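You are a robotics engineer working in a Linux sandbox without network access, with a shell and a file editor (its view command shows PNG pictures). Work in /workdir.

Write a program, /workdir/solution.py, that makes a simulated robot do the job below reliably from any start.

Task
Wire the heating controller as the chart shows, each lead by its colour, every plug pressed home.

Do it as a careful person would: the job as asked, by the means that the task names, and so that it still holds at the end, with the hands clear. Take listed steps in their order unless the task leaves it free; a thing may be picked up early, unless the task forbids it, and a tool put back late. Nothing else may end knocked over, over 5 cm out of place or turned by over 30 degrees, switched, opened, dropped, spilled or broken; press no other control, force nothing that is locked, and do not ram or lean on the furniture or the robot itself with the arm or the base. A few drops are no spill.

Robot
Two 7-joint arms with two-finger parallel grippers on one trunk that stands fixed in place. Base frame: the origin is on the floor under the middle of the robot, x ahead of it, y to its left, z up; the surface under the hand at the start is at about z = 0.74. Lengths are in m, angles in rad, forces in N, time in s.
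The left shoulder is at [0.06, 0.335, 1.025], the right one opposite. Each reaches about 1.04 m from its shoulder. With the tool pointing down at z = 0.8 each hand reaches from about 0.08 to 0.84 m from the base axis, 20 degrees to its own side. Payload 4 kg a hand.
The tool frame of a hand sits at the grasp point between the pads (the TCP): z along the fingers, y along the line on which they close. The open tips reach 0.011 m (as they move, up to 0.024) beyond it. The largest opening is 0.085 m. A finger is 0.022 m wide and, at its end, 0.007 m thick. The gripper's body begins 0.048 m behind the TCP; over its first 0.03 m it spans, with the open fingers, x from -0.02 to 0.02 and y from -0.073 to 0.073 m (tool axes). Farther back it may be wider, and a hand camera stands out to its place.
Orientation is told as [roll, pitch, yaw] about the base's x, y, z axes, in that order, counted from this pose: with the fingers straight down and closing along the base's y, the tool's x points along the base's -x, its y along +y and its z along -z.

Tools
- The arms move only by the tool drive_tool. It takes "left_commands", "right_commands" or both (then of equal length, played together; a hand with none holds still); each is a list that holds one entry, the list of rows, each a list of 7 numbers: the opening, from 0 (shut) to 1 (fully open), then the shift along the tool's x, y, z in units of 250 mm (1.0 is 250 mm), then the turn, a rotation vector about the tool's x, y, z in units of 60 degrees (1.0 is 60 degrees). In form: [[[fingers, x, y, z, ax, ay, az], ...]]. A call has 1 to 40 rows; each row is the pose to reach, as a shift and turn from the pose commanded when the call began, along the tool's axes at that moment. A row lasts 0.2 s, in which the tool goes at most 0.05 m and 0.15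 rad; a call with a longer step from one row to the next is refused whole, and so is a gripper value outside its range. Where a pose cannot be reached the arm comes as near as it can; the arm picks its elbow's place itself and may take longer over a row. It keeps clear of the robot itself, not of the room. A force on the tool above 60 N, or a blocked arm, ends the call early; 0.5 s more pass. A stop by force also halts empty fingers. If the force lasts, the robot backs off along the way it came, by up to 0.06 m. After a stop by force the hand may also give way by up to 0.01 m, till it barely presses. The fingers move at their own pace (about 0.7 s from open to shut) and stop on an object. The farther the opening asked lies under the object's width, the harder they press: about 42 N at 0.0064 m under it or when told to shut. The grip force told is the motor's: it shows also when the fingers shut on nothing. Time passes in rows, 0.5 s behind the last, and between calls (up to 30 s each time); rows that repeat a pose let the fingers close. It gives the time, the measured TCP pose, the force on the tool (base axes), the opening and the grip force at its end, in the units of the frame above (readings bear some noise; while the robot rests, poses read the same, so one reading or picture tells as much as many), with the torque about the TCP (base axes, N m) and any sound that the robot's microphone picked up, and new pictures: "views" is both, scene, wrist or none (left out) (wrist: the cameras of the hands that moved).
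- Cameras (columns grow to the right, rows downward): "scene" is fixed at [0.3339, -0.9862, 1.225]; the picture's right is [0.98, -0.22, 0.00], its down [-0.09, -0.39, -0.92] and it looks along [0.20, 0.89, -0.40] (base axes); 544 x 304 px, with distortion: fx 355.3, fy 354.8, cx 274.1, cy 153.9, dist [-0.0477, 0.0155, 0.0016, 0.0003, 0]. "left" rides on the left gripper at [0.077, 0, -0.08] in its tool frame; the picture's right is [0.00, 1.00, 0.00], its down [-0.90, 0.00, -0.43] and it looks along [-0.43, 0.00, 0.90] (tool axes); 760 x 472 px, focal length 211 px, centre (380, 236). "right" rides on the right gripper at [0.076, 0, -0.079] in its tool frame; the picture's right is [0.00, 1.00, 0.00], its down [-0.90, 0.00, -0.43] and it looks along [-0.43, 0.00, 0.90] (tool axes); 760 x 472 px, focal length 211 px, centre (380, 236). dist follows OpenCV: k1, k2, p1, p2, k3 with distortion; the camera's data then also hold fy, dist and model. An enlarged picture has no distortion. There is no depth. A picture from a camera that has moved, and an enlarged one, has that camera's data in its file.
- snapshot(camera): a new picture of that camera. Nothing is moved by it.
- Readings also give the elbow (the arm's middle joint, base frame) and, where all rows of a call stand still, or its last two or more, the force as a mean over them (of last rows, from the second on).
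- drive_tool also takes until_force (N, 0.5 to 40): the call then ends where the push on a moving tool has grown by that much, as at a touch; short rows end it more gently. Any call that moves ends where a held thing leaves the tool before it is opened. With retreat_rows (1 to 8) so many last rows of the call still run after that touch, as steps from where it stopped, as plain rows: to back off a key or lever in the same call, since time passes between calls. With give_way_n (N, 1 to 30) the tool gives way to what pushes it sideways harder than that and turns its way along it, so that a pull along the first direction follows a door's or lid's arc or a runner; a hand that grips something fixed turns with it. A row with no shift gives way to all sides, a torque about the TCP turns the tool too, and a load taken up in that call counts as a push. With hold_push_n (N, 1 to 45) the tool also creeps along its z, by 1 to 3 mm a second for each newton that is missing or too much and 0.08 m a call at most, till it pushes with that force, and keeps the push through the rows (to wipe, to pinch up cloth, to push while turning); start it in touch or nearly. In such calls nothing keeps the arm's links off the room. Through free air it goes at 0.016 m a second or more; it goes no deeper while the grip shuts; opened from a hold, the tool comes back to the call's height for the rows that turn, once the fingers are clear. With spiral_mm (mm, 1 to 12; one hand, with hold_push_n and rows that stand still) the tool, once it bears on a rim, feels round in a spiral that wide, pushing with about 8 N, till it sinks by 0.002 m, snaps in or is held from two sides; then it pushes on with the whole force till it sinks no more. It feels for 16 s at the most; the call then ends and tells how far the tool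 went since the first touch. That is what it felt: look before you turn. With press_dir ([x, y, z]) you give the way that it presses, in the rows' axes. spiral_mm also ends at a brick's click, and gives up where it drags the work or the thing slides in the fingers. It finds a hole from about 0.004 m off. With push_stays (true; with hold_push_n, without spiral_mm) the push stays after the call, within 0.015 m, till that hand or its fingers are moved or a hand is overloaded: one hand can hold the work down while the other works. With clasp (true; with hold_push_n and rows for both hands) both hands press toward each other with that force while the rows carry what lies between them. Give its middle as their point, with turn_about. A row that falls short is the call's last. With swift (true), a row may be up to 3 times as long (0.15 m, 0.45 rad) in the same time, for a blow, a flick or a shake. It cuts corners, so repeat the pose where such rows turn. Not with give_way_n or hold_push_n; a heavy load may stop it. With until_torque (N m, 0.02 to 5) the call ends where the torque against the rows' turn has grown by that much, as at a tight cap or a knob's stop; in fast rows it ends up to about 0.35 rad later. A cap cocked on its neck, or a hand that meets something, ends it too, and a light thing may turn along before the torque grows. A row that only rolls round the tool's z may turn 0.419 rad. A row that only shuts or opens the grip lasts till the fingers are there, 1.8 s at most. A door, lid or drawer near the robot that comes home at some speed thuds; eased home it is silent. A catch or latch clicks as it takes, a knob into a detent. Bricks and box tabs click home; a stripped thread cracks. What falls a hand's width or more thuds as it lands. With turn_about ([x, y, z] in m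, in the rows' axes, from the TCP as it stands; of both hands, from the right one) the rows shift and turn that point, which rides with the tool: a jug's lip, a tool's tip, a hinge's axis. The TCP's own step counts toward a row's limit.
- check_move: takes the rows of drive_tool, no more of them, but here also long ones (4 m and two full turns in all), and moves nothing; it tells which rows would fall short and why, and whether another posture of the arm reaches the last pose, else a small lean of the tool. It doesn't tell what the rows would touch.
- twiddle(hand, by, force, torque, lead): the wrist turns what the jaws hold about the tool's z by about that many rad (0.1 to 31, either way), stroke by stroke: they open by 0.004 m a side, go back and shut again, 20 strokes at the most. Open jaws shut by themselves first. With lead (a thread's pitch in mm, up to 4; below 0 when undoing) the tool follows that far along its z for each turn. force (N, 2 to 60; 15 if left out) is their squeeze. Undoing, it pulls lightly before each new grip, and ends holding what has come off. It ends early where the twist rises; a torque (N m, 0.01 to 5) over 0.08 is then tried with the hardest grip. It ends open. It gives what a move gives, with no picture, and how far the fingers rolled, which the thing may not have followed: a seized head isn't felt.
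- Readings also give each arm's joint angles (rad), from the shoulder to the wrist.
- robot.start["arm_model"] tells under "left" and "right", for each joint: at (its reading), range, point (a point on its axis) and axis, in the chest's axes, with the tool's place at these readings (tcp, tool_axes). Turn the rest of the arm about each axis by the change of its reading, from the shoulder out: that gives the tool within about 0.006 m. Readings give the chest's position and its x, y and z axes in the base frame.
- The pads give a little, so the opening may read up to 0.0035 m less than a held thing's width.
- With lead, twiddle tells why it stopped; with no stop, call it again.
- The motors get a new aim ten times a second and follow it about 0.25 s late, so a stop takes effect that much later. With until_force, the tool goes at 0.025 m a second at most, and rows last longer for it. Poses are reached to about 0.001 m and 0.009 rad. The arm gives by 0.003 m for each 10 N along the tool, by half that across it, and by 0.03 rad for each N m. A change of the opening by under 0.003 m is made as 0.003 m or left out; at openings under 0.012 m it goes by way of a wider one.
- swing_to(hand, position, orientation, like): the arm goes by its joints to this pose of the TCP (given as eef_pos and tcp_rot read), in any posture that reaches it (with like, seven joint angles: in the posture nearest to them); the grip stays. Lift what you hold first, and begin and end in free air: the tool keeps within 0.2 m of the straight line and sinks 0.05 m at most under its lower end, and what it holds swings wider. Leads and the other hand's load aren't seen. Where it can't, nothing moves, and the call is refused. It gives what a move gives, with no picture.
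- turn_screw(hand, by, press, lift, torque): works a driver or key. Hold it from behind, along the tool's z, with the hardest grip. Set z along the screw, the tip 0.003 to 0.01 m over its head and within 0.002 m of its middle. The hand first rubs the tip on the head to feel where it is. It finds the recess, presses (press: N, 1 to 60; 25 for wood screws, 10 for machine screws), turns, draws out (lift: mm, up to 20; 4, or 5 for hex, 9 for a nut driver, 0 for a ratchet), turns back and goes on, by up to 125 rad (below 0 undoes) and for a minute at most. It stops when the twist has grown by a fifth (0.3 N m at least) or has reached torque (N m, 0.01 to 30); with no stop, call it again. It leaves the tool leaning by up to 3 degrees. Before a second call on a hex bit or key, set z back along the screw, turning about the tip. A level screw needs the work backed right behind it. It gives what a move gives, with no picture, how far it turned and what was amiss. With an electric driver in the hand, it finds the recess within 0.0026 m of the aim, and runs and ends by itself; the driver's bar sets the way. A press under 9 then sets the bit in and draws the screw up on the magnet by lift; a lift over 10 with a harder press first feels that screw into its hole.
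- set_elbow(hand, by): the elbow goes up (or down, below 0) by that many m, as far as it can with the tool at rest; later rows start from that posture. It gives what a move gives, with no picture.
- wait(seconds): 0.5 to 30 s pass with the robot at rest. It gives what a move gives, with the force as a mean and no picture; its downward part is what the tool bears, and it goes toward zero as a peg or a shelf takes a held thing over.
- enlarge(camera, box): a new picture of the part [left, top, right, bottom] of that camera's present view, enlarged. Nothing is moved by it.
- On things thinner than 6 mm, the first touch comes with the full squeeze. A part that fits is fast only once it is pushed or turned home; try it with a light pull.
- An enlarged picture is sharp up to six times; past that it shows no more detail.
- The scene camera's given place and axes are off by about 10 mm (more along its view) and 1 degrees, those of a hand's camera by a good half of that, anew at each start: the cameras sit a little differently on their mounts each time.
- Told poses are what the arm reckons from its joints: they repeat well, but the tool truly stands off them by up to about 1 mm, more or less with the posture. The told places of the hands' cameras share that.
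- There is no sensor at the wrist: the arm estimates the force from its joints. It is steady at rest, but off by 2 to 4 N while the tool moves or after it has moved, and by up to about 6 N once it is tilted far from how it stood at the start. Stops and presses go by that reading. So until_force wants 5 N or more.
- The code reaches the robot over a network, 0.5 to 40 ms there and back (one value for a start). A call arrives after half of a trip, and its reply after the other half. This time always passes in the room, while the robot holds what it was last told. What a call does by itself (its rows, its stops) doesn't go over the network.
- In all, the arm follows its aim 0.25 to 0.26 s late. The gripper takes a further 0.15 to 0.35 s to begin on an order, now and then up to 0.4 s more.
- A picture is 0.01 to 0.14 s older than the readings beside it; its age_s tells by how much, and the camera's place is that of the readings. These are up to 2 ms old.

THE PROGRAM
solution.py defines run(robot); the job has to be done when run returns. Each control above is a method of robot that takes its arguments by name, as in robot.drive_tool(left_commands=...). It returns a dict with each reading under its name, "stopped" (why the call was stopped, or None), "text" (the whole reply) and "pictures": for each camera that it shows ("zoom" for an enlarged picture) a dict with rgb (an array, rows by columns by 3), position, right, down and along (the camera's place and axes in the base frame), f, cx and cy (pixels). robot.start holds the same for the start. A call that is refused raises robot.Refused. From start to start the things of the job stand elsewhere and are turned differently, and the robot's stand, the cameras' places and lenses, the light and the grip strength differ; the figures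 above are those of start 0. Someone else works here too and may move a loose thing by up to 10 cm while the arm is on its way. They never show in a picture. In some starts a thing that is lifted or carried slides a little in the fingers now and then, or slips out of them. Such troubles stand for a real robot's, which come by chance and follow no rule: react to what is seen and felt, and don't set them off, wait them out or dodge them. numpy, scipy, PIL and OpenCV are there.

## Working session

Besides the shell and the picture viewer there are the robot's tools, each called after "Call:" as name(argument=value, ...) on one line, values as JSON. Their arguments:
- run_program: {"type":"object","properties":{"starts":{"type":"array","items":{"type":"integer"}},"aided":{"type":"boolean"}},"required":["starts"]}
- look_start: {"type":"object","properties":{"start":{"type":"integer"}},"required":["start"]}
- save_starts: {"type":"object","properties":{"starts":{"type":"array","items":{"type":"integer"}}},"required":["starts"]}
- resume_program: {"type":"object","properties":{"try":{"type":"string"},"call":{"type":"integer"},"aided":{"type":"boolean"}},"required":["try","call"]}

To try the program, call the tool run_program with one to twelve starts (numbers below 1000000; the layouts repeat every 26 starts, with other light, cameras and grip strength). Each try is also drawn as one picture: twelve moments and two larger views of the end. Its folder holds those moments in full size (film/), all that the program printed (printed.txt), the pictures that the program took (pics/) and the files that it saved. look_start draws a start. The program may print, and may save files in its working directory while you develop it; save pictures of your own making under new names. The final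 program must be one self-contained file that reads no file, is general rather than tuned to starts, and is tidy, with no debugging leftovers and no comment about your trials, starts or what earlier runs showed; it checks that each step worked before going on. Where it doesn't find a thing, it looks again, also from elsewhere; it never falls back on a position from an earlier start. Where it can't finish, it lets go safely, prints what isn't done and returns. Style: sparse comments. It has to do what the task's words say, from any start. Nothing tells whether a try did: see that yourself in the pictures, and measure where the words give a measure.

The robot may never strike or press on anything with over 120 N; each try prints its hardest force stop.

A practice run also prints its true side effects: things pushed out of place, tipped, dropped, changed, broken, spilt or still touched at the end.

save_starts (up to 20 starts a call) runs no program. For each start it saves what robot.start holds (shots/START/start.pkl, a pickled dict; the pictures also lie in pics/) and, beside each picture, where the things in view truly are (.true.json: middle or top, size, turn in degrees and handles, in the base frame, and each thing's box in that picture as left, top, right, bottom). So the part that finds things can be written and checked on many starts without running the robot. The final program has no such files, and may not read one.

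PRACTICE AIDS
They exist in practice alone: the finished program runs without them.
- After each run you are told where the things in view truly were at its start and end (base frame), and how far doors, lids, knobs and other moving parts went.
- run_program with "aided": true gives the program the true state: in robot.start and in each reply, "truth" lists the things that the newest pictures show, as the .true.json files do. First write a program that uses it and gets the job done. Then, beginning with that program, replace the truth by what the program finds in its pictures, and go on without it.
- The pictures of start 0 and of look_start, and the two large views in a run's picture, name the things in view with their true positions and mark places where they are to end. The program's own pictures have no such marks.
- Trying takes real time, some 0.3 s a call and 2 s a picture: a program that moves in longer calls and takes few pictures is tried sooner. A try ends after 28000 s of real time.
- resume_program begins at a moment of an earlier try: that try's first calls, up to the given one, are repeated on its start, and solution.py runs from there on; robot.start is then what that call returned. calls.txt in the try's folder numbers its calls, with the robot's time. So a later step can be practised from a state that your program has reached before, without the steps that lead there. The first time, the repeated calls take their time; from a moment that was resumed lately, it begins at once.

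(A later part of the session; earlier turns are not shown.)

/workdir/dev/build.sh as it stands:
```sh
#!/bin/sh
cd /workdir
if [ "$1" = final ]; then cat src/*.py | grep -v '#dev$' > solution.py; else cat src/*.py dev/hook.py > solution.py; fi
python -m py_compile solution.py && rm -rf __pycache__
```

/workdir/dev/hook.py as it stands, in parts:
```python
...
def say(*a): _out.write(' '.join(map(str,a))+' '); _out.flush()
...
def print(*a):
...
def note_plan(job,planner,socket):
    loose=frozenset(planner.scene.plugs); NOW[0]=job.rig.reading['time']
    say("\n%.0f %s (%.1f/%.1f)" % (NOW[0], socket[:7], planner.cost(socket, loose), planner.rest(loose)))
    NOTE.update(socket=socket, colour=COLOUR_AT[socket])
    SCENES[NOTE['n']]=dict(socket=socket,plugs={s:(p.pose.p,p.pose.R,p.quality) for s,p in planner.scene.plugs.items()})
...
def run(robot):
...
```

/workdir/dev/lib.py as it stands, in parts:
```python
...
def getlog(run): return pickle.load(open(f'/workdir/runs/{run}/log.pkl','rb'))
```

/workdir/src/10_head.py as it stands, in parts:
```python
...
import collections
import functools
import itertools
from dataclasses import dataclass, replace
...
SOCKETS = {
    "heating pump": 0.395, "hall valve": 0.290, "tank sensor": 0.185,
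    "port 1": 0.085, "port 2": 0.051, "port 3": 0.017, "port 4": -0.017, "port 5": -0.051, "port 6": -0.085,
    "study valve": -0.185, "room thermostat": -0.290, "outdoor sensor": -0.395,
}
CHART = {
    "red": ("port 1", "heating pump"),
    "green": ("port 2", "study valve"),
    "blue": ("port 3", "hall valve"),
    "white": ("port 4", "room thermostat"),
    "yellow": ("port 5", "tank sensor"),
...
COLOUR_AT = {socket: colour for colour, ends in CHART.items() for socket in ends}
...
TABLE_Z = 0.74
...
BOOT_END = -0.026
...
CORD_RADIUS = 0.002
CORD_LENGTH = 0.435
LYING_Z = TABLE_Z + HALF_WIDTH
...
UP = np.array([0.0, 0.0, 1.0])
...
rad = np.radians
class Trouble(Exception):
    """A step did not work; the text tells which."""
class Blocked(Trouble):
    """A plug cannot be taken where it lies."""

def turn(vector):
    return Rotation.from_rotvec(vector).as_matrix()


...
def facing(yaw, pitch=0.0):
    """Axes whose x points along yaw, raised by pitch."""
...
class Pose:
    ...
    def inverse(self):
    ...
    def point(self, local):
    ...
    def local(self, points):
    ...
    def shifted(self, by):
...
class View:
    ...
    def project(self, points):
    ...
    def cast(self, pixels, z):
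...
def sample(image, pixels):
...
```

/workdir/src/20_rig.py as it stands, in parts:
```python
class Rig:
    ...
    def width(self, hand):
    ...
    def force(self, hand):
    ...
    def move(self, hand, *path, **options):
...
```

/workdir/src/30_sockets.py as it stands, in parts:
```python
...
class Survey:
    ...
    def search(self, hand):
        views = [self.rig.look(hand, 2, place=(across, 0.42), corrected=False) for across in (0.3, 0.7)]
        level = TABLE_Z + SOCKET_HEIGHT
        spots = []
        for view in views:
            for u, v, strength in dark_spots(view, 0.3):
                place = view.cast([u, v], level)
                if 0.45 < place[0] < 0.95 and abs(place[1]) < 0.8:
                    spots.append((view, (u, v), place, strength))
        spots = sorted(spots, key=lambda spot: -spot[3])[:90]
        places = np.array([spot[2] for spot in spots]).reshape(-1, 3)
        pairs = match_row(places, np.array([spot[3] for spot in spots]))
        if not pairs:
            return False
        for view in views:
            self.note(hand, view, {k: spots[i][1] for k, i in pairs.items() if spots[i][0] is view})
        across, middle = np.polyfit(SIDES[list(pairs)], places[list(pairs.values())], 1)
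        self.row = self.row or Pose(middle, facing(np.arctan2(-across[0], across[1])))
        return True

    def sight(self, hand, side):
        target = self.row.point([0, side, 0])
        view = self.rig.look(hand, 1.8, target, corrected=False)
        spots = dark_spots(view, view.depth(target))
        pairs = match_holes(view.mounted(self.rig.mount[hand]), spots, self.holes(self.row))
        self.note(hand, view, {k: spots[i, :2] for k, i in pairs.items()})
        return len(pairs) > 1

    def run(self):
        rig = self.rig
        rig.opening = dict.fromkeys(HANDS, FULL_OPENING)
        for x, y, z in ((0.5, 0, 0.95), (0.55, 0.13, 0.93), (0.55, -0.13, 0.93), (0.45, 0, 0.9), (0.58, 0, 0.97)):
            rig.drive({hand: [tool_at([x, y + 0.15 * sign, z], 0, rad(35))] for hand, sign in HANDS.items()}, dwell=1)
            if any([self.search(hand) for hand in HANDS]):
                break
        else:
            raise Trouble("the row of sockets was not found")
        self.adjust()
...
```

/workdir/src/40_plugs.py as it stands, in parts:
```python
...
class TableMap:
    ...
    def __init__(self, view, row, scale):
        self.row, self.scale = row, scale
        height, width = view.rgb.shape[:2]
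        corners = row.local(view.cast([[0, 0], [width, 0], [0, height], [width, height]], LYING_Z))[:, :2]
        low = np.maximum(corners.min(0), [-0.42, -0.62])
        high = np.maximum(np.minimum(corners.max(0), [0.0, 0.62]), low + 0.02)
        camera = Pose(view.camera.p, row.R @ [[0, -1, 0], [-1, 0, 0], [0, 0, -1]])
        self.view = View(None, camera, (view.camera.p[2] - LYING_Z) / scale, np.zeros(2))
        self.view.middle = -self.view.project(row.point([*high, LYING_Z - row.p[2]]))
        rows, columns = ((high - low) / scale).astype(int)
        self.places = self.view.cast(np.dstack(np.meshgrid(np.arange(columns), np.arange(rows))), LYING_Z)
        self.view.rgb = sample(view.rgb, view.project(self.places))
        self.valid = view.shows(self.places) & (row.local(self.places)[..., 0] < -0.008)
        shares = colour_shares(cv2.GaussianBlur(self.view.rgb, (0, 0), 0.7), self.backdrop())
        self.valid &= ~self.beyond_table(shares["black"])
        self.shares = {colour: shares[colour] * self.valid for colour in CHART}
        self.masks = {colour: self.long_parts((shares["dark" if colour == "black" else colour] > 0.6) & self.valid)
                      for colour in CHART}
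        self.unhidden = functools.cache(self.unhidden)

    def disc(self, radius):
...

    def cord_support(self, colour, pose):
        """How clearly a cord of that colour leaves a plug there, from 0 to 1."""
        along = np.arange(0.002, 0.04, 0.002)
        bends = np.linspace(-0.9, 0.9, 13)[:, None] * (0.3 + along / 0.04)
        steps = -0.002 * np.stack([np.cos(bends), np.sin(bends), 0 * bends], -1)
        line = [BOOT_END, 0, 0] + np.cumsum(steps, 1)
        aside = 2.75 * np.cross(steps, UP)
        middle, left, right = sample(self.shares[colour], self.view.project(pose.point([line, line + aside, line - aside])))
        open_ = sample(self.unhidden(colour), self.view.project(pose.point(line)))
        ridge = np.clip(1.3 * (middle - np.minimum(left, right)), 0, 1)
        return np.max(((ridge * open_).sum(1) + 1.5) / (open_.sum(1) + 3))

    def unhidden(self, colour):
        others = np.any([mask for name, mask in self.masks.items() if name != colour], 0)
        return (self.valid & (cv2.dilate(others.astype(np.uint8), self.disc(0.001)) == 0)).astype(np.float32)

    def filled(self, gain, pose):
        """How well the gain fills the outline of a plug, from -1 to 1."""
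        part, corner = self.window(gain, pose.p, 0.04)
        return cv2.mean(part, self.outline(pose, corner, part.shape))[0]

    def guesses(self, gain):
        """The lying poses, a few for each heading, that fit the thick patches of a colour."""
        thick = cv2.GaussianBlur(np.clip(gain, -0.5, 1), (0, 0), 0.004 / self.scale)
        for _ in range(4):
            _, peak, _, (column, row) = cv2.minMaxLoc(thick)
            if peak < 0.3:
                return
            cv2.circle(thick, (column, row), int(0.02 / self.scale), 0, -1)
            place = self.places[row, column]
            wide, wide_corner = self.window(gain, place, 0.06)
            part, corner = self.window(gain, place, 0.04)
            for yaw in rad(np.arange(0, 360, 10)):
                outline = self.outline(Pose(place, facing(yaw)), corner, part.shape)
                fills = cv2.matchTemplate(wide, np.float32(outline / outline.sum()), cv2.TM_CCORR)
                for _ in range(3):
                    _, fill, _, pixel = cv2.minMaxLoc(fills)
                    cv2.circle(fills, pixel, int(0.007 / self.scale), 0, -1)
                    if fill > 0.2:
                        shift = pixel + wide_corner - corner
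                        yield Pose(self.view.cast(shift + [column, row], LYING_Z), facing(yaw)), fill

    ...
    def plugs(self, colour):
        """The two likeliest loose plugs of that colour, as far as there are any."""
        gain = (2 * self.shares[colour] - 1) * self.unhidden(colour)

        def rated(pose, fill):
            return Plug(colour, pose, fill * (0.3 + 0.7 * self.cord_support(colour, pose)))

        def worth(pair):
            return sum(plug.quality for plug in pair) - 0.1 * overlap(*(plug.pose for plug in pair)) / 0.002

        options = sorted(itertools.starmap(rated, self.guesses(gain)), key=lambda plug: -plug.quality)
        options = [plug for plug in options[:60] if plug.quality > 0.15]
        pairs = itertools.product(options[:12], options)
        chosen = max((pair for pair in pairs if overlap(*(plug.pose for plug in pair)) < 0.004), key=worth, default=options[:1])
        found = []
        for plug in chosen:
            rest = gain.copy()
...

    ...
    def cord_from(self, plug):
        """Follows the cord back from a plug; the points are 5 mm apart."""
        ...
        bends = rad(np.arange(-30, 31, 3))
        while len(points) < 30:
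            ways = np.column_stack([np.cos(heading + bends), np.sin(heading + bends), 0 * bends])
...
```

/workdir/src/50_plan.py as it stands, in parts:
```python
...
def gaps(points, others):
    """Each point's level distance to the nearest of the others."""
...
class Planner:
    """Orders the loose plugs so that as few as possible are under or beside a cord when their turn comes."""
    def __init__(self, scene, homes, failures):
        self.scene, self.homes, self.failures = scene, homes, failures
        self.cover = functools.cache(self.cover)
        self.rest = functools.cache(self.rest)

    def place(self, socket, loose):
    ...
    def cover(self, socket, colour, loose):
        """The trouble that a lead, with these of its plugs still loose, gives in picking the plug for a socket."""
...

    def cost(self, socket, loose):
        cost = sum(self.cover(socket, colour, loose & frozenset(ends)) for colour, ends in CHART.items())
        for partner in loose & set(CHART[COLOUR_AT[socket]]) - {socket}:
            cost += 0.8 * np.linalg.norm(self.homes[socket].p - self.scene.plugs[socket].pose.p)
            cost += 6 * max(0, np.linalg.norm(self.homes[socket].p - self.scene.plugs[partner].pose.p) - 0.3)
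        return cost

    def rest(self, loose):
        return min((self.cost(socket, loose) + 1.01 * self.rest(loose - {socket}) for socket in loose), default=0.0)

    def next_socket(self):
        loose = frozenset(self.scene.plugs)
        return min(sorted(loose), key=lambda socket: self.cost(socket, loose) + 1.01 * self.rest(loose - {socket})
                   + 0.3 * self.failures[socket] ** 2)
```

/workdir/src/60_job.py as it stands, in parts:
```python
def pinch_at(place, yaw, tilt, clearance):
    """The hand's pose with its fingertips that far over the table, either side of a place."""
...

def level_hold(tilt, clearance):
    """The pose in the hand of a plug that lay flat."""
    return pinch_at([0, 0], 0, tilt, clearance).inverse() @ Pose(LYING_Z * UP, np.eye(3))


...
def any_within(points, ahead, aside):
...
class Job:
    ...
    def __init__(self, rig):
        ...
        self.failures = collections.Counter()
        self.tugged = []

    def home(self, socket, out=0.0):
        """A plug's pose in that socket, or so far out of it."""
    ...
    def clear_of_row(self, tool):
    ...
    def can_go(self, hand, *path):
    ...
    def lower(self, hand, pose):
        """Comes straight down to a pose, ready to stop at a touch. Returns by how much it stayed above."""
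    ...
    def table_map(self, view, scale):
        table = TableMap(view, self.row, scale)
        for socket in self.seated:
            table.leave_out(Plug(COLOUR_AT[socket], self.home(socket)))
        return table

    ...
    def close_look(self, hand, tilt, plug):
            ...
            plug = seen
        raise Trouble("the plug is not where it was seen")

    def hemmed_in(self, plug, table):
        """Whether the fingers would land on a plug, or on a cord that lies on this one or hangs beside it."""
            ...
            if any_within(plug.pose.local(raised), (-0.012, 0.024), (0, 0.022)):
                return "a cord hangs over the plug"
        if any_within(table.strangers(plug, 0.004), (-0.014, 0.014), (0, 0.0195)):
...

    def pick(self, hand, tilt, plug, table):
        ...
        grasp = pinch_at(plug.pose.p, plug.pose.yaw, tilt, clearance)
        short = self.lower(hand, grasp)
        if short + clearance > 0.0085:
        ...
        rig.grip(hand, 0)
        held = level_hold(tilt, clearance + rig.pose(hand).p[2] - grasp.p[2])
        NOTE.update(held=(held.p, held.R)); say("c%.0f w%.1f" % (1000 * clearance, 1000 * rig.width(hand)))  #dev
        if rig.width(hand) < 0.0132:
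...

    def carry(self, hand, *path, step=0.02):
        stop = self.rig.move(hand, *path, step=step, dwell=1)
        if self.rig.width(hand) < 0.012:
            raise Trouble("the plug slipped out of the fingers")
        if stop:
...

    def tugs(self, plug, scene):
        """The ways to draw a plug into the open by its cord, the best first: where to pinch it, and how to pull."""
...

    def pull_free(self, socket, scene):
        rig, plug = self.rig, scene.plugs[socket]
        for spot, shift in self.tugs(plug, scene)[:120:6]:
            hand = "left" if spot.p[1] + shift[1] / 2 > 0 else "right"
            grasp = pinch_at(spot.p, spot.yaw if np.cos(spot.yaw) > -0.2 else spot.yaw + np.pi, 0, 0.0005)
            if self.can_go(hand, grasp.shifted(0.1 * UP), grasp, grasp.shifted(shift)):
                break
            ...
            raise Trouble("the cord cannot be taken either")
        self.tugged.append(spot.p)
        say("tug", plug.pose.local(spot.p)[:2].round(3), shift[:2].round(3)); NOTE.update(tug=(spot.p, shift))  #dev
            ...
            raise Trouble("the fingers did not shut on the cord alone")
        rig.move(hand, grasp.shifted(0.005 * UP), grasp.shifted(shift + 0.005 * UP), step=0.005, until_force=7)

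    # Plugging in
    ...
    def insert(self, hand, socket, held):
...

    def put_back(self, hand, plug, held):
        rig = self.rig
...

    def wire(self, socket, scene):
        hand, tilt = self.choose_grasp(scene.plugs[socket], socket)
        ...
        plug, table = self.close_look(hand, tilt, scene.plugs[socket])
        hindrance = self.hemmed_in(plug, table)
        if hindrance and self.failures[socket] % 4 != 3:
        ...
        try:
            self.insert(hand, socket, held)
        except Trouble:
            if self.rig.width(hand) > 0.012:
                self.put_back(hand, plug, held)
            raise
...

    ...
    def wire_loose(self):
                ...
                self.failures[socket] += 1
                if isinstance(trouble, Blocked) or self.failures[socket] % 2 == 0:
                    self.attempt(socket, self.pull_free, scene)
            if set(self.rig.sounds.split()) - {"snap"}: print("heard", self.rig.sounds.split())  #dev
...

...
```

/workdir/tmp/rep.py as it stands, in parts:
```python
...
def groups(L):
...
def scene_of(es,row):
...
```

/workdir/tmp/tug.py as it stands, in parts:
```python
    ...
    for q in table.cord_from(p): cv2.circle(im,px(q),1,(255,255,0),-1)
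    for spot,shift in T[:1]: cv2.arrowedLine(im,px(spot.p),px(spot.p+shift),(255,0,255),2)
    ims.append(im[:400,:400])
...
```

View /workdir/tmp/a.png

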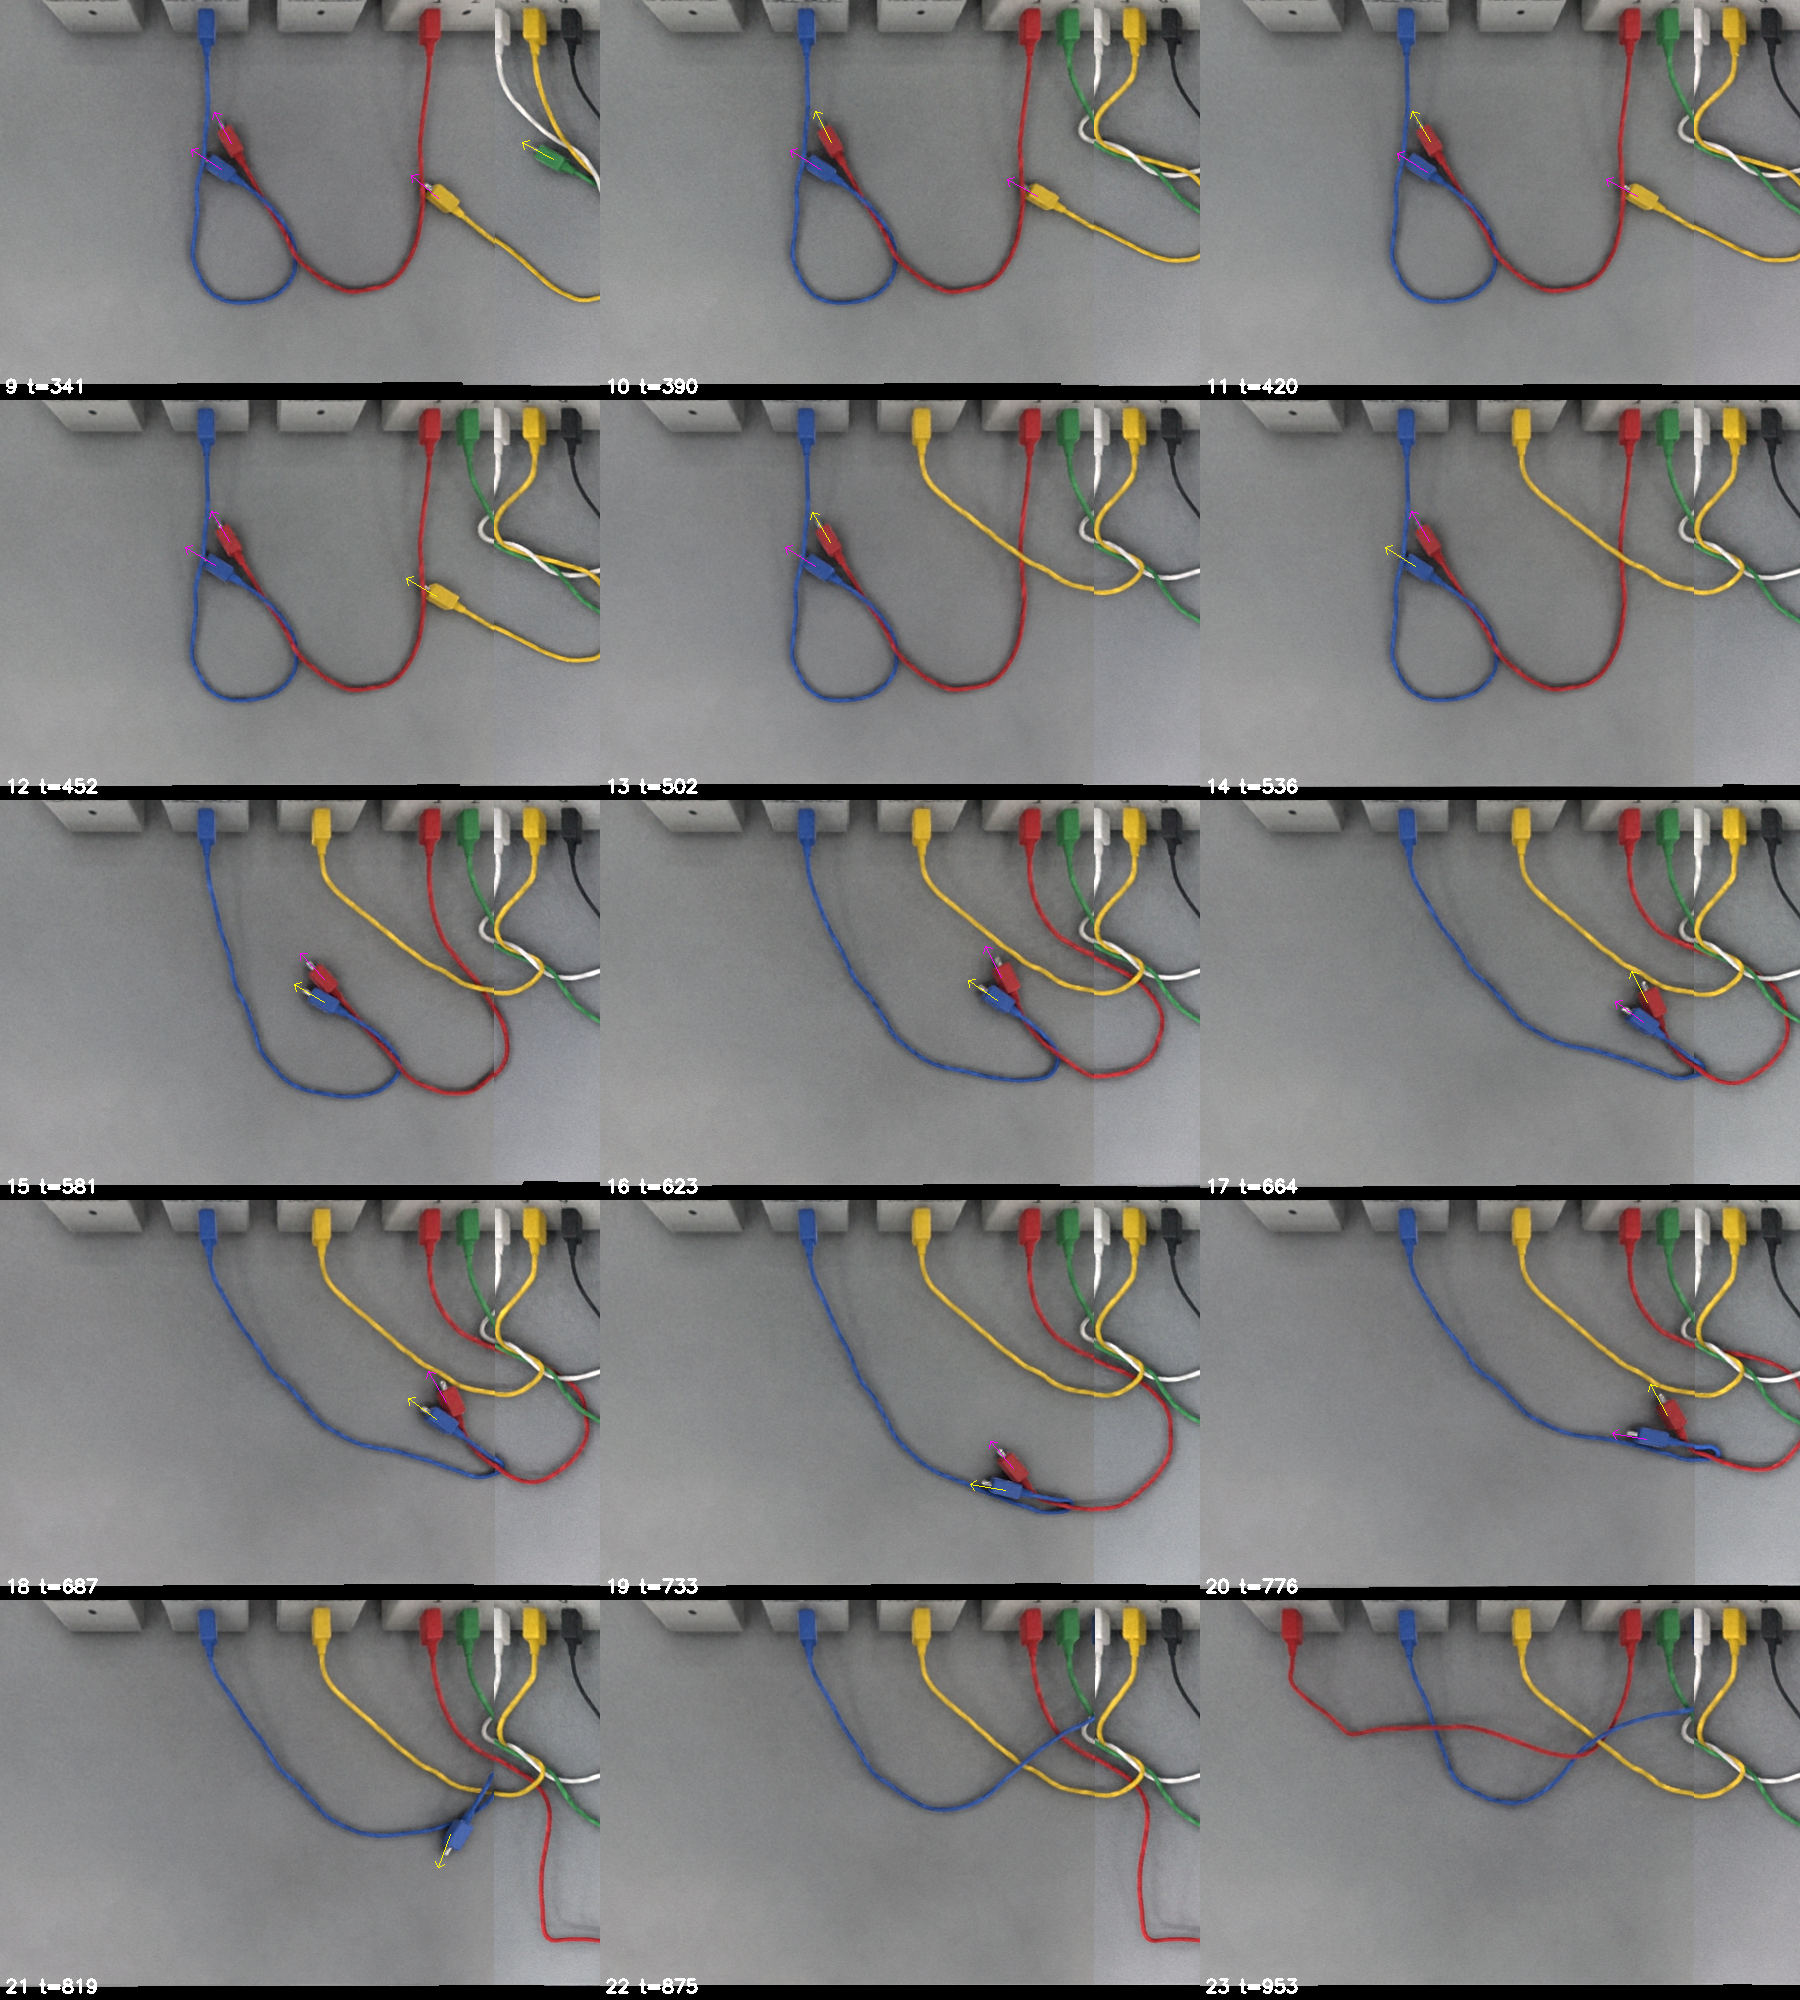

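```bash
cd /workdir && for s in 0 5 7 8 10; do echo "== $s"; tail -n 2 runs/014_start$s/detail.txt | cut -c1-150; echo; cat runs/014_start$s/printed.txt; done; dmesg 2>/dev/null | tail -5; cat /sys/fs/cgroup/memory.events /sys/fs/cgroup/memory.max /sys/fs/cgroup/memory.peak 2>/dev/null; cat > tmp/mem.py <<'EOF'
import sys; sys.path.insert(0,'tmp')
from rep import *
import resource
L=getlog('014_start9'); row=Pose(*L['row'])
for g in groups(L)[:12]:
    t0=time.time(); j,sc=scene_of(g,row); t1=time.time()
    P=Planner(sc,{s:j.home(s) for s in SOCKETS},j.failures); P.next_socket()
    print(len(g),'%.1f %.1f'%(t1-t0,time.time()-t1),resource.getrusage(0).ru_maxrss//1024,'minq %.2f'%min(p.quality for p in sc.plugs.values()),len(sc.plugs)+len(j.seated))
EOF
python tmp/mem.py
```

```text
== 0
197 outdoor (0.2/4.5) r 15 c2 w14.7 [0.2 -0.1 0 0.70] 4.9/10N -0.2/21N snap 
228 room th (0.2/4.2) r 15 c2 w15.2 [-0.1 0.8 0 0.56] 5.4/13N 0.8/25N snap 

106 black plug, outdoor sensor: another plug lies against it
== 5
195 tank se (0.0/4.5) l 15 c2 w15.1 [0.2 -0.2 -1 0.51] 5.8/14N 0.8/26N snap 
223 port 2 (2.7/3.8) r 15 c5 w15.1 [2.8 0.3 2 0.56] 5.3/11N 0.3/20N snap << heard ['thud', 'snap'] >> 

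223 heard ['thud', 'snap']
== 7
226 tank se (0.1/4.7) l 15 c2 w14.9 [-0.3 0.3 0 0.49] 4.6/8N -0.8/18N snap 
261 port 5 (0.0/4.5) r 15 

== 8
241 hall va (0.2/4.8) l 15 c2 w15.1 [-0.0 -0.2 -0 0.54] 4.6/11N -0.6/24N snap 
269 tank se (1.4/4.3) l 15 << yellow plug, tank sensor: another plug lies against it >> 

67 yellow plug, tank sensor: another plug lies against it
67 yellow plug, tank sensor: the fingers met something beside the cord
269 yellow plug, tank sensor: another plug lies against it
== 10
200 port 5 (0.0/4.9) r 15 c2 w15.2 [-0.2 -0.4 -1 0.51] 5.2/12N 0.2/25N snap 
229 port 1 (1.1/4.9) l 15 c5 w15.2 

2 4.8 0.9 231 minq 0.67 12
2 3.9 0.4 281 minq 0.66 12
2 3.0 0.4 330 minq 0.69 12
2 4.1 0.5 378 minq 0.69 12
2 4.9 0.4 425 minq 0.70 12
2 4.2 0.3 473 minq 0.68 12
2 4.2 0.2 521 minq 0.71 12
2 4.1 0.2 566 minq 0.66 12
2 4.1 0.1 587 minq 0.56 12
2 2.8 0.1 608 minq 0.69 12
2 2.3 0.1 650 minq 0.69 12
2 1.7 0.1 688 minq 0.58 12
```

```bash
cd /workdir && cut -c1-200 runs/014_start4/detail.txt | head -14; python dev/ov.py 014_start4 0,3,5,6,11,17 0.45 -0.15
```

```text
40 port 4 (0.3/4.9) r 15 c2 w14.8 [-1.2 0.6 0 0.56] 4.0/10N -1.0/22N snap 
72 port 5 (0.1/4.7) r 15 c2 w15.2 [0.6 0.3 -0 0.52] 5.3/10N 0.6/22N snap 
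107 hall va (0.5/4.1) l 15 c2 w14.8 [0.3 0.0 -0 0.53] 5.2/11N 0.3/22N snap 
138 heating (1.0/4.9) l 15 c2 w14.8 [0.7 0.1 -0 0.55] 5.4/12N 0.5/24N snap 
168 port 1 (0.3/3.6) r 15 c2 w14.8 [0.6 0.2 -2 0.54] 4.1/11N -0.3/22N snap 
198 tank se (0.0/3.2) l 15 c2 w15.2 [0.4 0.4 0 0.50] 5.7/10N 0.9/22N snap 
226 port 3 (2.0/3.1) << blue plug, port 3: no hand can take the plug where it lies >> << blue plug, port 3: the cord cannot be taken either >> 
230 outdoor (0.3/3.1) r 15 c2 w15.2 [0.8 0.1 -0 0.72] 5.5/12N 1.0/27N snap 
270 study v (0.4/2.9) r 15 c2 w15.2 [0.9 0.4 0 0.57] 5.7/12N 0.8/26N snap 
315 room th (0.1/2.4) r 15 c2 w15.2 [0.1 0.6 1 0.55] 4.7/11N 0.5/24N snap 
362 port 2 (2.0/4.0) r 15 << green plug, port 2: a cord hangs over the plug >> tug [-0.04   0.001] [-0.044  0.041] w2.9 
402 port 3 (2.0/2.0) << blue plug, port 3: no hand can take the plug where it lies >> << blue plug, port 3: the cord cannot be taken either >> 
408 port 2 (0.0/2.0) r 15 c2 w15.2 [0.6 0.3 -0 0.56] 4.7/9N -0.1/22N snap 
```

View /workdir/tmp/a.png

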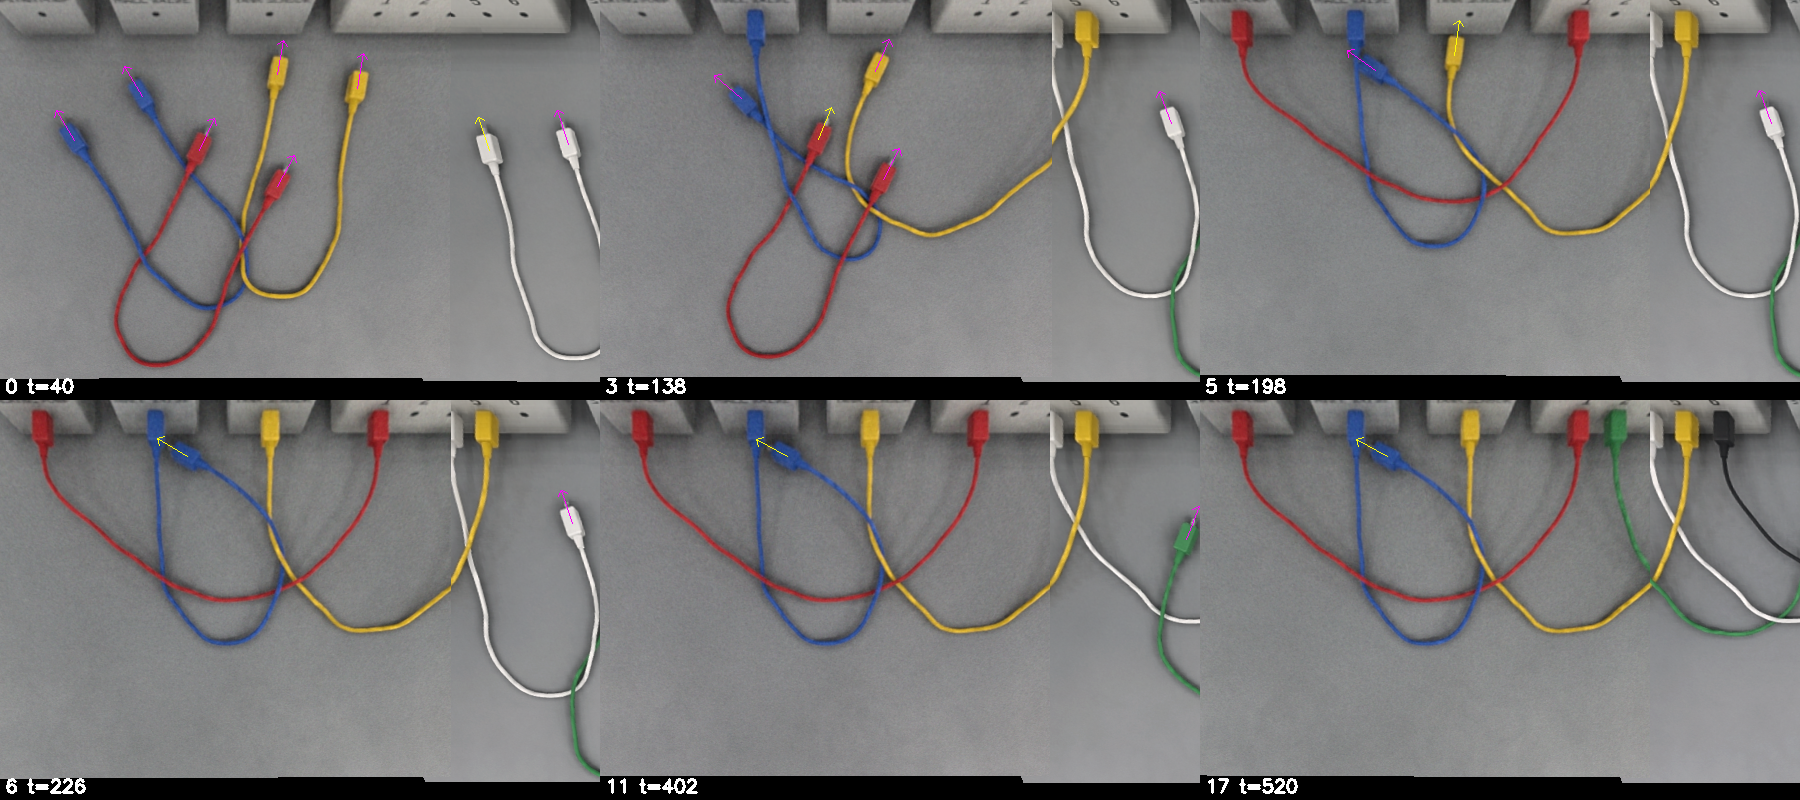

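```bash
cd /workdir && grep -h -i "pop\|thud" runs/01[01]*/printed.txt | cut -c1-260; grep -h "heard\|inspect" runs/014_start{4,6}/detail.txt | cut -c1-250; cat > tmp/prof.py <<'EOF'
import sys; sys.path.insert(0,'tmp')
from rep import *
import cProfile,pstats
L=getlog('014_start9'); row=Pose(*L['row']); g=groups(L)[0]
cProfile.run('scene_of(g,row)','/tmp/p'); pstats.Stats('/tmp/p').sort_stats('cumtime').print_stats(14)
EOF
python tmp/prof.py | cut -c1-130 | tail -19
```

```text
inspect hve 0.4/0.48 hmp 0.2/0.53 oor -0.7/0.75 rat -0.6/0.54 p 1 0.1/0.54 p 2 0.2/0.57 p 3 0.2/0.57 p 4 0.1/0.64 p 5 0.0/0.51 p 6 0.1/0.70 sve -0.0/0.51 tor 0.1/0.45 << All twelve plugs are home. >> 
inspect hve -0.7/0.50 hmp -0.8/0.55 oor 1.0/0.74 rat 0.8/0.56 p 1 -0.0/0.49 p 2 -0.0/0.48 p 3 -0.1/0.49 p 4 0.7/0.67 p 5 0.7/0.50 p 6 0.9/0.66 sve 0.7/0.49 tor -0.1/0.48 << All twelve plugs are home. >> 
   List reduced from 246 to 14 due to restriction <14>

   ncalls  tottime  percall  cumtime  percall filename:lineno(function)
        1    0.000    0.000    5.150    5.150 {built-in method builtins.exec}
        1    0.000    0.000    5.150    5.150 <string>:1(<module>)
        1    0.000    0.000    5.150    5.150 /workdir/tmp/rep.py:19(scene_of)
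        1    0.028    0.028    5.150    5.150 /workdir/src/60_job.py:92(overview)
       12    0.018    0.001    4.115    0.343 /workdir/src/40_plugs.py:186(plugs)
  4466/80    0.011    0.000    3.382    0.042 {built-in method builtins.sorted}
     1474    0.084    0.000    2.351    0.002 /workdir/src/40_plugs.py:153(guesses)
     1152    1.795    0.002    1.795    0.002 {matchTemplate}
     1478    0.010    0.000    1.038    0.001 /workdir/src/40_plugs.py:190(rated)
     1478    0.165    0.000    1.026    0.001 /workdir/src/40_plugs.py:132(cord_support)
        2    0.002    0.001    0.738    0.369 /workdir/src/60_job.py:86(table_map)
        2    0.017    0.009    0.735    0.368 /workdir/src/40_plugs.py:62(__init__)
  8382/28    0.006    0.000    0.511    0.018 {built-in method builtins.max}
     8368    0.124    0.000    0.472    0.000 /workdir/src/40_plugs.py:25(overlap)
```

```bash
cd /workdir && cat > dev/ed.py <<'EOF'
class Ed:
    def __init__(s,f): s.f='/workdir/src/'+f; s.s=open(s.f).read()
    def rep(s,a,b):
        assert s.s.count(a)==1,(a,s.s.count(a)); s.s=s.s.replace(a,b); s.save()
    def sub(s,a,b,new):
        i=s.s.index(a); j=s.s.index(b,i) if b else len(s.s); s.s=s.s[:i]+new+s.s[j:]; s.save()
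    def save(s): open(s.f,'w').write(s.s)
EOF
python - <<'EOF'
import sys; sys.path.insert(0,'dev')
from ed import Ed
e=Ed('40_plugs.py')
e.rep('''        self.unhidden = functools.cache(self.unhidden)
''','')
e.sub('    def cord_support(self, colour, pose):','        along = np.arange(0.002','''    def cord_support(self, colour, unhidden, pose):
        """How clearly a cord of that colour leaves a plug there, from 0 to 1."""
''')
e.sub('        open_ = sample(self.unhidden','    def filled(','''        seen = sample(unhidden, self.view.project(pose.point(line)))
        ridge = np.clip(1.3 * (middle - np.minimum(left, right)), 0, 1)
        return np.max(((ridge * seen).sum(1) + 1.5) / (seen.sum(1) + 3))

''')
e.rep('''        gain = (2 * self.shares[colour] - 1) * self.unhidden(colour)
''','''        others = np.any([mask for name, mask in self.masks.items() if name != colour], 0)
        unhidden = np.float32(self.valid & (cv2.dilate(np.uint8(others), self.disc(0.001)) == 0))
        gain = (2 * self.shares[colour] - 1) * unhidden
''')
e.rep('self.cord_support(colour, pose)','self.cord_support(colour, unhidden, pose)')
e.rep('np.arange(0, 360, 10)','np.arange(0, 360, 12)')
e.rep('''                    if fill > 0.2:''','''                    if fill > 0.4 * peak:''')
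e.rep("        self.places = self.view.cast(np.dstack(np.meshgrid(np.arange(columns), np.arange(rows))), LYING_Z)\n","        self.places = np.float32(self.view.cast(np.dstack(np.meshgrid(np.arange(columns), np.arange(rows))), LYING_Z))\n")

e=Ed('50_plan.py')
e.rep('''        self.cover = functools.cache(self.cover)
        self.rest = functools.cache(self.rest)
''','''        self.covers = {}
        self.rests = {frozenset(): 0.0}
''')
e.sub('    def cost(self, socket, loose):',None,'''    def cost(self, socket, loose):
        """The trouble of wiring this socket now and the other loose ones after it."""
        cost = 0.0
        for colour, ends in CHART.items():
            state = socket, colour, loose.intersection(ends)
            if state not in self.covers:
                self.covers[state] = self.cover(*state)
            cost += self.covers[state]
        for partner in loose.intersection(CHART[COLOUR_AT[socket]]) - {socket}:
            cost += 0.8 * np.linalg.norm(self.homes[socket].p - self.scene.plugs[socket].pose.p)
            cost += 6 * max(0, np.linalg.norm(self.homes[socket].p - self.scene.plugs[partner].pose.p) - 0.3)
        rest = loose - {socket}
        if rest not in self.rests:
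            self.rests[rest] = min(self.cost(following, rest) for following in rest)
        return cost + 1.01 * self.rests[rest]

    def next_socket(self):
        loose = frozenset(self.scene.plugs)
        return min(sorted(loose), key=lambda socket: self.cost(socket, loose) + 0.3 * self.failures[socket] ** 2)


''')
e=Ed('10_head.py'); e.rep('import functools\n','')

e=Ed('60_job.py')
e.rep('''def level_hold(tilt, clearance):
    """The pose in the hand of a plug that lay flat."""
    return pinch_at([0, 0], 0, tilt, clearance).inverse() @ Pose(LYING_Z * UP, np.eye(3))
''','''def level_hold(tilt, clearance, ahead=0.0):
    """The pose in the hand of a plug that lay flat and was taken so far ahead of its middle."""
    return pinch_at([ahead, 0], 0, tilt, clearance).inverse() @ Pose(LYING_Z * UP, np.eye(3))
''')
e.sub('    def hemmed_in(self, plug, table):','        for socket in self.seated:\n            cord','''    def under_cord(self, plug, table):
        """Whether a cord lies on the plug, or hangs where the fingers would come down."""
        strangers = table.strangers(plug)
        if any_within(strangers, (-0.015, 0.018), (0, 0.0068)) and any_within(strangers, (-0.011, 0.015), (0, 0.006)):
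            return True
''')
e.sub('''                return "a cord hangs over the plug"''','''        short = self.lower(hand, grasp)''','''                return True
        return False

    def free_part(self, plug, tilt, table):
        """How far ahead of the plug's middle the fingers find room between it and other plugs, or None."""
        neighbours = table.strangers(plug, 0.004)
        for ahead in (0.0, -0.003, -0.006, -0.009, 0.004, 0.008, 0.012, 0.016):
            if (not any_within(neighbours, (ahead - 0.0135, ahead + 0.0135), (0, 0.0195))
                    and self.clear_of_row(pinch_at(plug.pose.point([ahead, 0, 0]), plug.pose.yaw, tilt, 0))):
                return ahead
        return None

    def pick(self, hand, tilt, plug, ahead, table):
        """Takes the plug by its sides and lifts it. Returns its pose in the hand."""
        rig = self.rig
        strangers = table.strangers(plug)
        clearance = 0.0048 if any_within(strangers, (ahead - 0.017, ahead + 0.017), (0.006, 0.024)) else 0.0015
        grasp = pinch_at(plug.pose.point([ahead, 0, 0]), plug.pose.yaw, tilt, clearance)
''')
e.rep('held = level_hold(tilt, clearance + rig.pose(hand).p[2] - grasp.p[2])','held = level_hold(tilt, clearance + rig.pose(hand).p[2] - grasp.p[2], ahead)')
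e.rep('say("c%.0f w%.1f" % (1000 * clearance, 1000 * rig.width(hand)))','say("a%.0f c%.0f w%.1f" % (1000 * ahead, 1000 * clearance, 1000 * rig.width(hand)))')
e.rep('''        stop = self.rig.move(hand, *path, step=step, dwell=1)
''','''        stop = self.rig.move(hand, *path, step=step, dwell=1)
        if np.linalg.norm(self.rig.force(hand)) > 8: say("F", self.rig.force(hand).round())  #dev
''')
e.sub('    def tugs(self, plug, scene):','    def pull_free(','''    def on_table(self, place):
        x, y, _ = self.row.local(place)
        return -0.28 < x < -0.08 and abs(y) < 0.48

    def slack(self, colour, place):
        """How much cord is left over between the lead's seated plug, if any, and a place."""
        anchors = [self.home(end).point([BOOT_END, 0, 0]) for end in self.seated.intersection(CHART[colour])]
        return CORD_LENGTH - gaps([place], anchors)[0] if anchors else np.inf

    def set_down(self, hand, pose, held):
        rig = self.rig
        down = pose.shifted(0.003 * UP) @ held.inverse()
        up = rig.aim[hand].shifted([-0.02, 0, max(0.0, self.CARRY_Z - (rig.aim[hand] @ held).p[2])])
        rig.move(hand, up, down.shifted((self.CARRY_Z - LYING_Z) * UP), step=0.02)
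        self.lower(hand, down)

    def open_place(self, hand, plug, held, scene):
        """Where to lay a held plug so that there is room round it."""
        everything = cKDTree(np.vstack(list(scene.points.values())))
        options = []
        for way, length in itertools.product(rad(np.arange(0, 360, 20)), (0.04, 0.06, 0.08, 0.1)):
            pose = Pose(plug.pose.p + length * facing(way)[:, 0], facing(np.clip(plug.pose.yaw, -0.6, 0.6)))
            if self.on_table(pose.p) and self.slack(plug.colour, pose.p) > 0.08:
                room = everything.query(pose.point(np.outer([-0.012, 0.012], [1, 0, 0])))[0].min()
                options.append((min(room, 0.035) - 0.05 * length + 0.005 * np.cos(way - plug.pose.yaw), pose))
        for _, pose in sorted(options, key=lambda option: -option[0])[:8]:
            if self.can_go(hand, pose @ held.inverse()):
                return pose
        return plug.pose

    def tugs(self, plug, scene):
        """The ways to draw a plug into the open by its cord, the best first: where to pinch it, and how to pull."""
        table = min(scene.maps, key=lambda table: gaps([plug.pose.p], [table.view.camera.p])[0])
        cord = table.cord_from(plug)
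        body = plug.pose.point(np.outer([-0.015, 0, 0.015], [1, 0, 0]))
        own = scene.points[plug.colour]
        others = [points for colour, points in scene.points.items() if colour != plug.colour]
        others = cKDTree(np.vstack([own[gaps(own, np.vstack([cord, body])) > 0.012], *others, np.zeros(3)]))
        options = []
        for index in range(3, len(cord) - 2):
            ahead = cord[index - 1] - cord[index + 1]
            place = table.view.cast(table.view.project(cord[index]), TABLE_Z + CORD_RADIUS)
            spot = Pose(place, facing(np.arctan2(ahead[1], ahead[0])))
            grasp = pinch_at(place, spot.yaw if np.cos(spot.yaw) > -0.2 else spot.yaw + np.pi, 0, 0.0005)
            pulls = []
            for bend, length in itertools.product(rad(np.arange(-120, 121, 20)), (0.04, 0.06, 0.08, 0.1, 0.12)):
                shift = -length * facing(spot.yaw + bend)[:, 0]
                if (self.on_table(plug.pose.p + shift) and self.row.local(place + shift)[0] > -0.37
                        and self.slack(plug.colour, place + shift) > 0.005 * index + 0.04
                        and self.clear_of_row(grasp) and self.clear_of_row(grasp.shifted(shift))):
                    room = min(others.query(body + shift)[0].min(), 0.035)
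                    pulls.append((room - 0.05 * length - (0.004 + 0.0008 * index) * bend ** 2, shift))
            if pulls:
                worth, shift = max(pulls, key=lambda pull: pull[0])
                room = others.query(cord[index - 2:index + 3])[0].min()
                worth += 8 * min(room, 0.015) + min(room, 0.022) - 0.0007 * index
                worth -= sum(max(0, 0.12 - 4 * np.linalg.norm(place - tried)) for tried in self.vain_tugs)
                options.append((worth, spot, grasp, shift))
        return [option[1:] for option in sorted(options, key=lambda option: -option[0])]

''')
e.sub('        for spot, shift in self.tugs(plug, scene)','            if self.can_go(hand, grasp.shifted(0.1 * UP), grasp, grasp.shifted(shift))','''        for spot, grasp, shift in self.tugs(plug, scene):
            hand = "left" if spot.p[1] + shift[1] / 2 > 0 else "right"
''')
e.rep('self.tugged = []','self.vain_tugs = []')
e.rep('self.tugged.append(spot.p)','self.vain_tugs.append(spot.p)')
e.rep('''        rig.move(hand, grasp.shifted(0.005 * UP), grasp.shifted(shift + 0.005 * UP), step=0.005, until_force=7)
''','''        if not rig.move(hand, grasp.shifted(0.005 * UP), grasp.shifted(shift + 0.005 * UP), step=0.005, until_force=7):
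            self.vain_tugs.pop()
''')
e.sub('    def put_back(self, hand, plug, held):','    def wire(self','')
e.sub('        hindrance = self.hemmed_in(plug, table)','        try:\n            self.insert','''        ahead = self.free_part(plug, tilt, table)
        if self.failures[socket] % 4 != 3:
            if self.under_cord(plug, table):
                raise Blocked("the plug is under a cord")
            if ahead is None:
                raise Blocked("another plug lies against it")
        ahead = ahead or 0.0
        held = self.pick(hand, tilt, plug, ahead, table)
        if ahead > 0:
            self.set_down(hand, self.open_place(hand, plug, held, scene), held)
            raise Moved("it could be taken by its front only, and was laid in the open")
''')
e.rep('self.put_back(hand, plug, held)','self.set_down(hand, plug.pose, held)')
e.rep('''                if isinstance(trouble, Blocked) or self.failures[socket] % 2 == 0:
''','''                if isinstance(trouble, Blocked) or (self.failures[socket] % 2 == 0 and not isinstance(trouble, Moved)):
''')
e=Ed('10_head.py')
e.rep('''def turn(vector):''','''class Moved(Trouble):
    """A plug is not where it lay, so it has to be looked for again."""


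def turn(vector):''')
e=Ed('60_job.py')
e.rep('raise Trouble("the plug is not where it was seen")','raise Trouble("the plug is not where it was seen")')
e.rep('raise Trouble("the plug slipped out of the fingers")','raise Moved("the plug slipped out of the fingers")')
e=Ed('40_plugs.py'); e.rep('while len(points) < 30:','while len(points) < 40:')
h=open('dev/hook.py').read()
h=h.replace("planner.cost(socket, loose), planner.rest(loose)","planner.cost(socket, loose)-1.01*planner.rests[loose-{socket}], planner.cost(socket, loose)")
open('dev/hook.py','w').write(h)
EOF
dev/build.sh; python tmp/mem.py | tail -4; sed -i 's/for spot,shift in T\[:1\]/for spot,_,shift in T[:1]/' tmp/tug.py; python tmp/tug.py 014_start4:226:port3 014_start9:390:heat 014_start9:536:port3 014_start9:664:heat 2>/dev/null
```

```text
2 2.9 0.1 262 minq 0.70 12
2 2.3 0.1 262 minq 0.68 12
2 2.1 0.1 262 minq 0.71 12
2 2.6 0.1 262 minq 0.69 12
11 0.14159846305847168
2 0.050911664962768555
12 0.17761540412902832
0 0.009039640426635742
```

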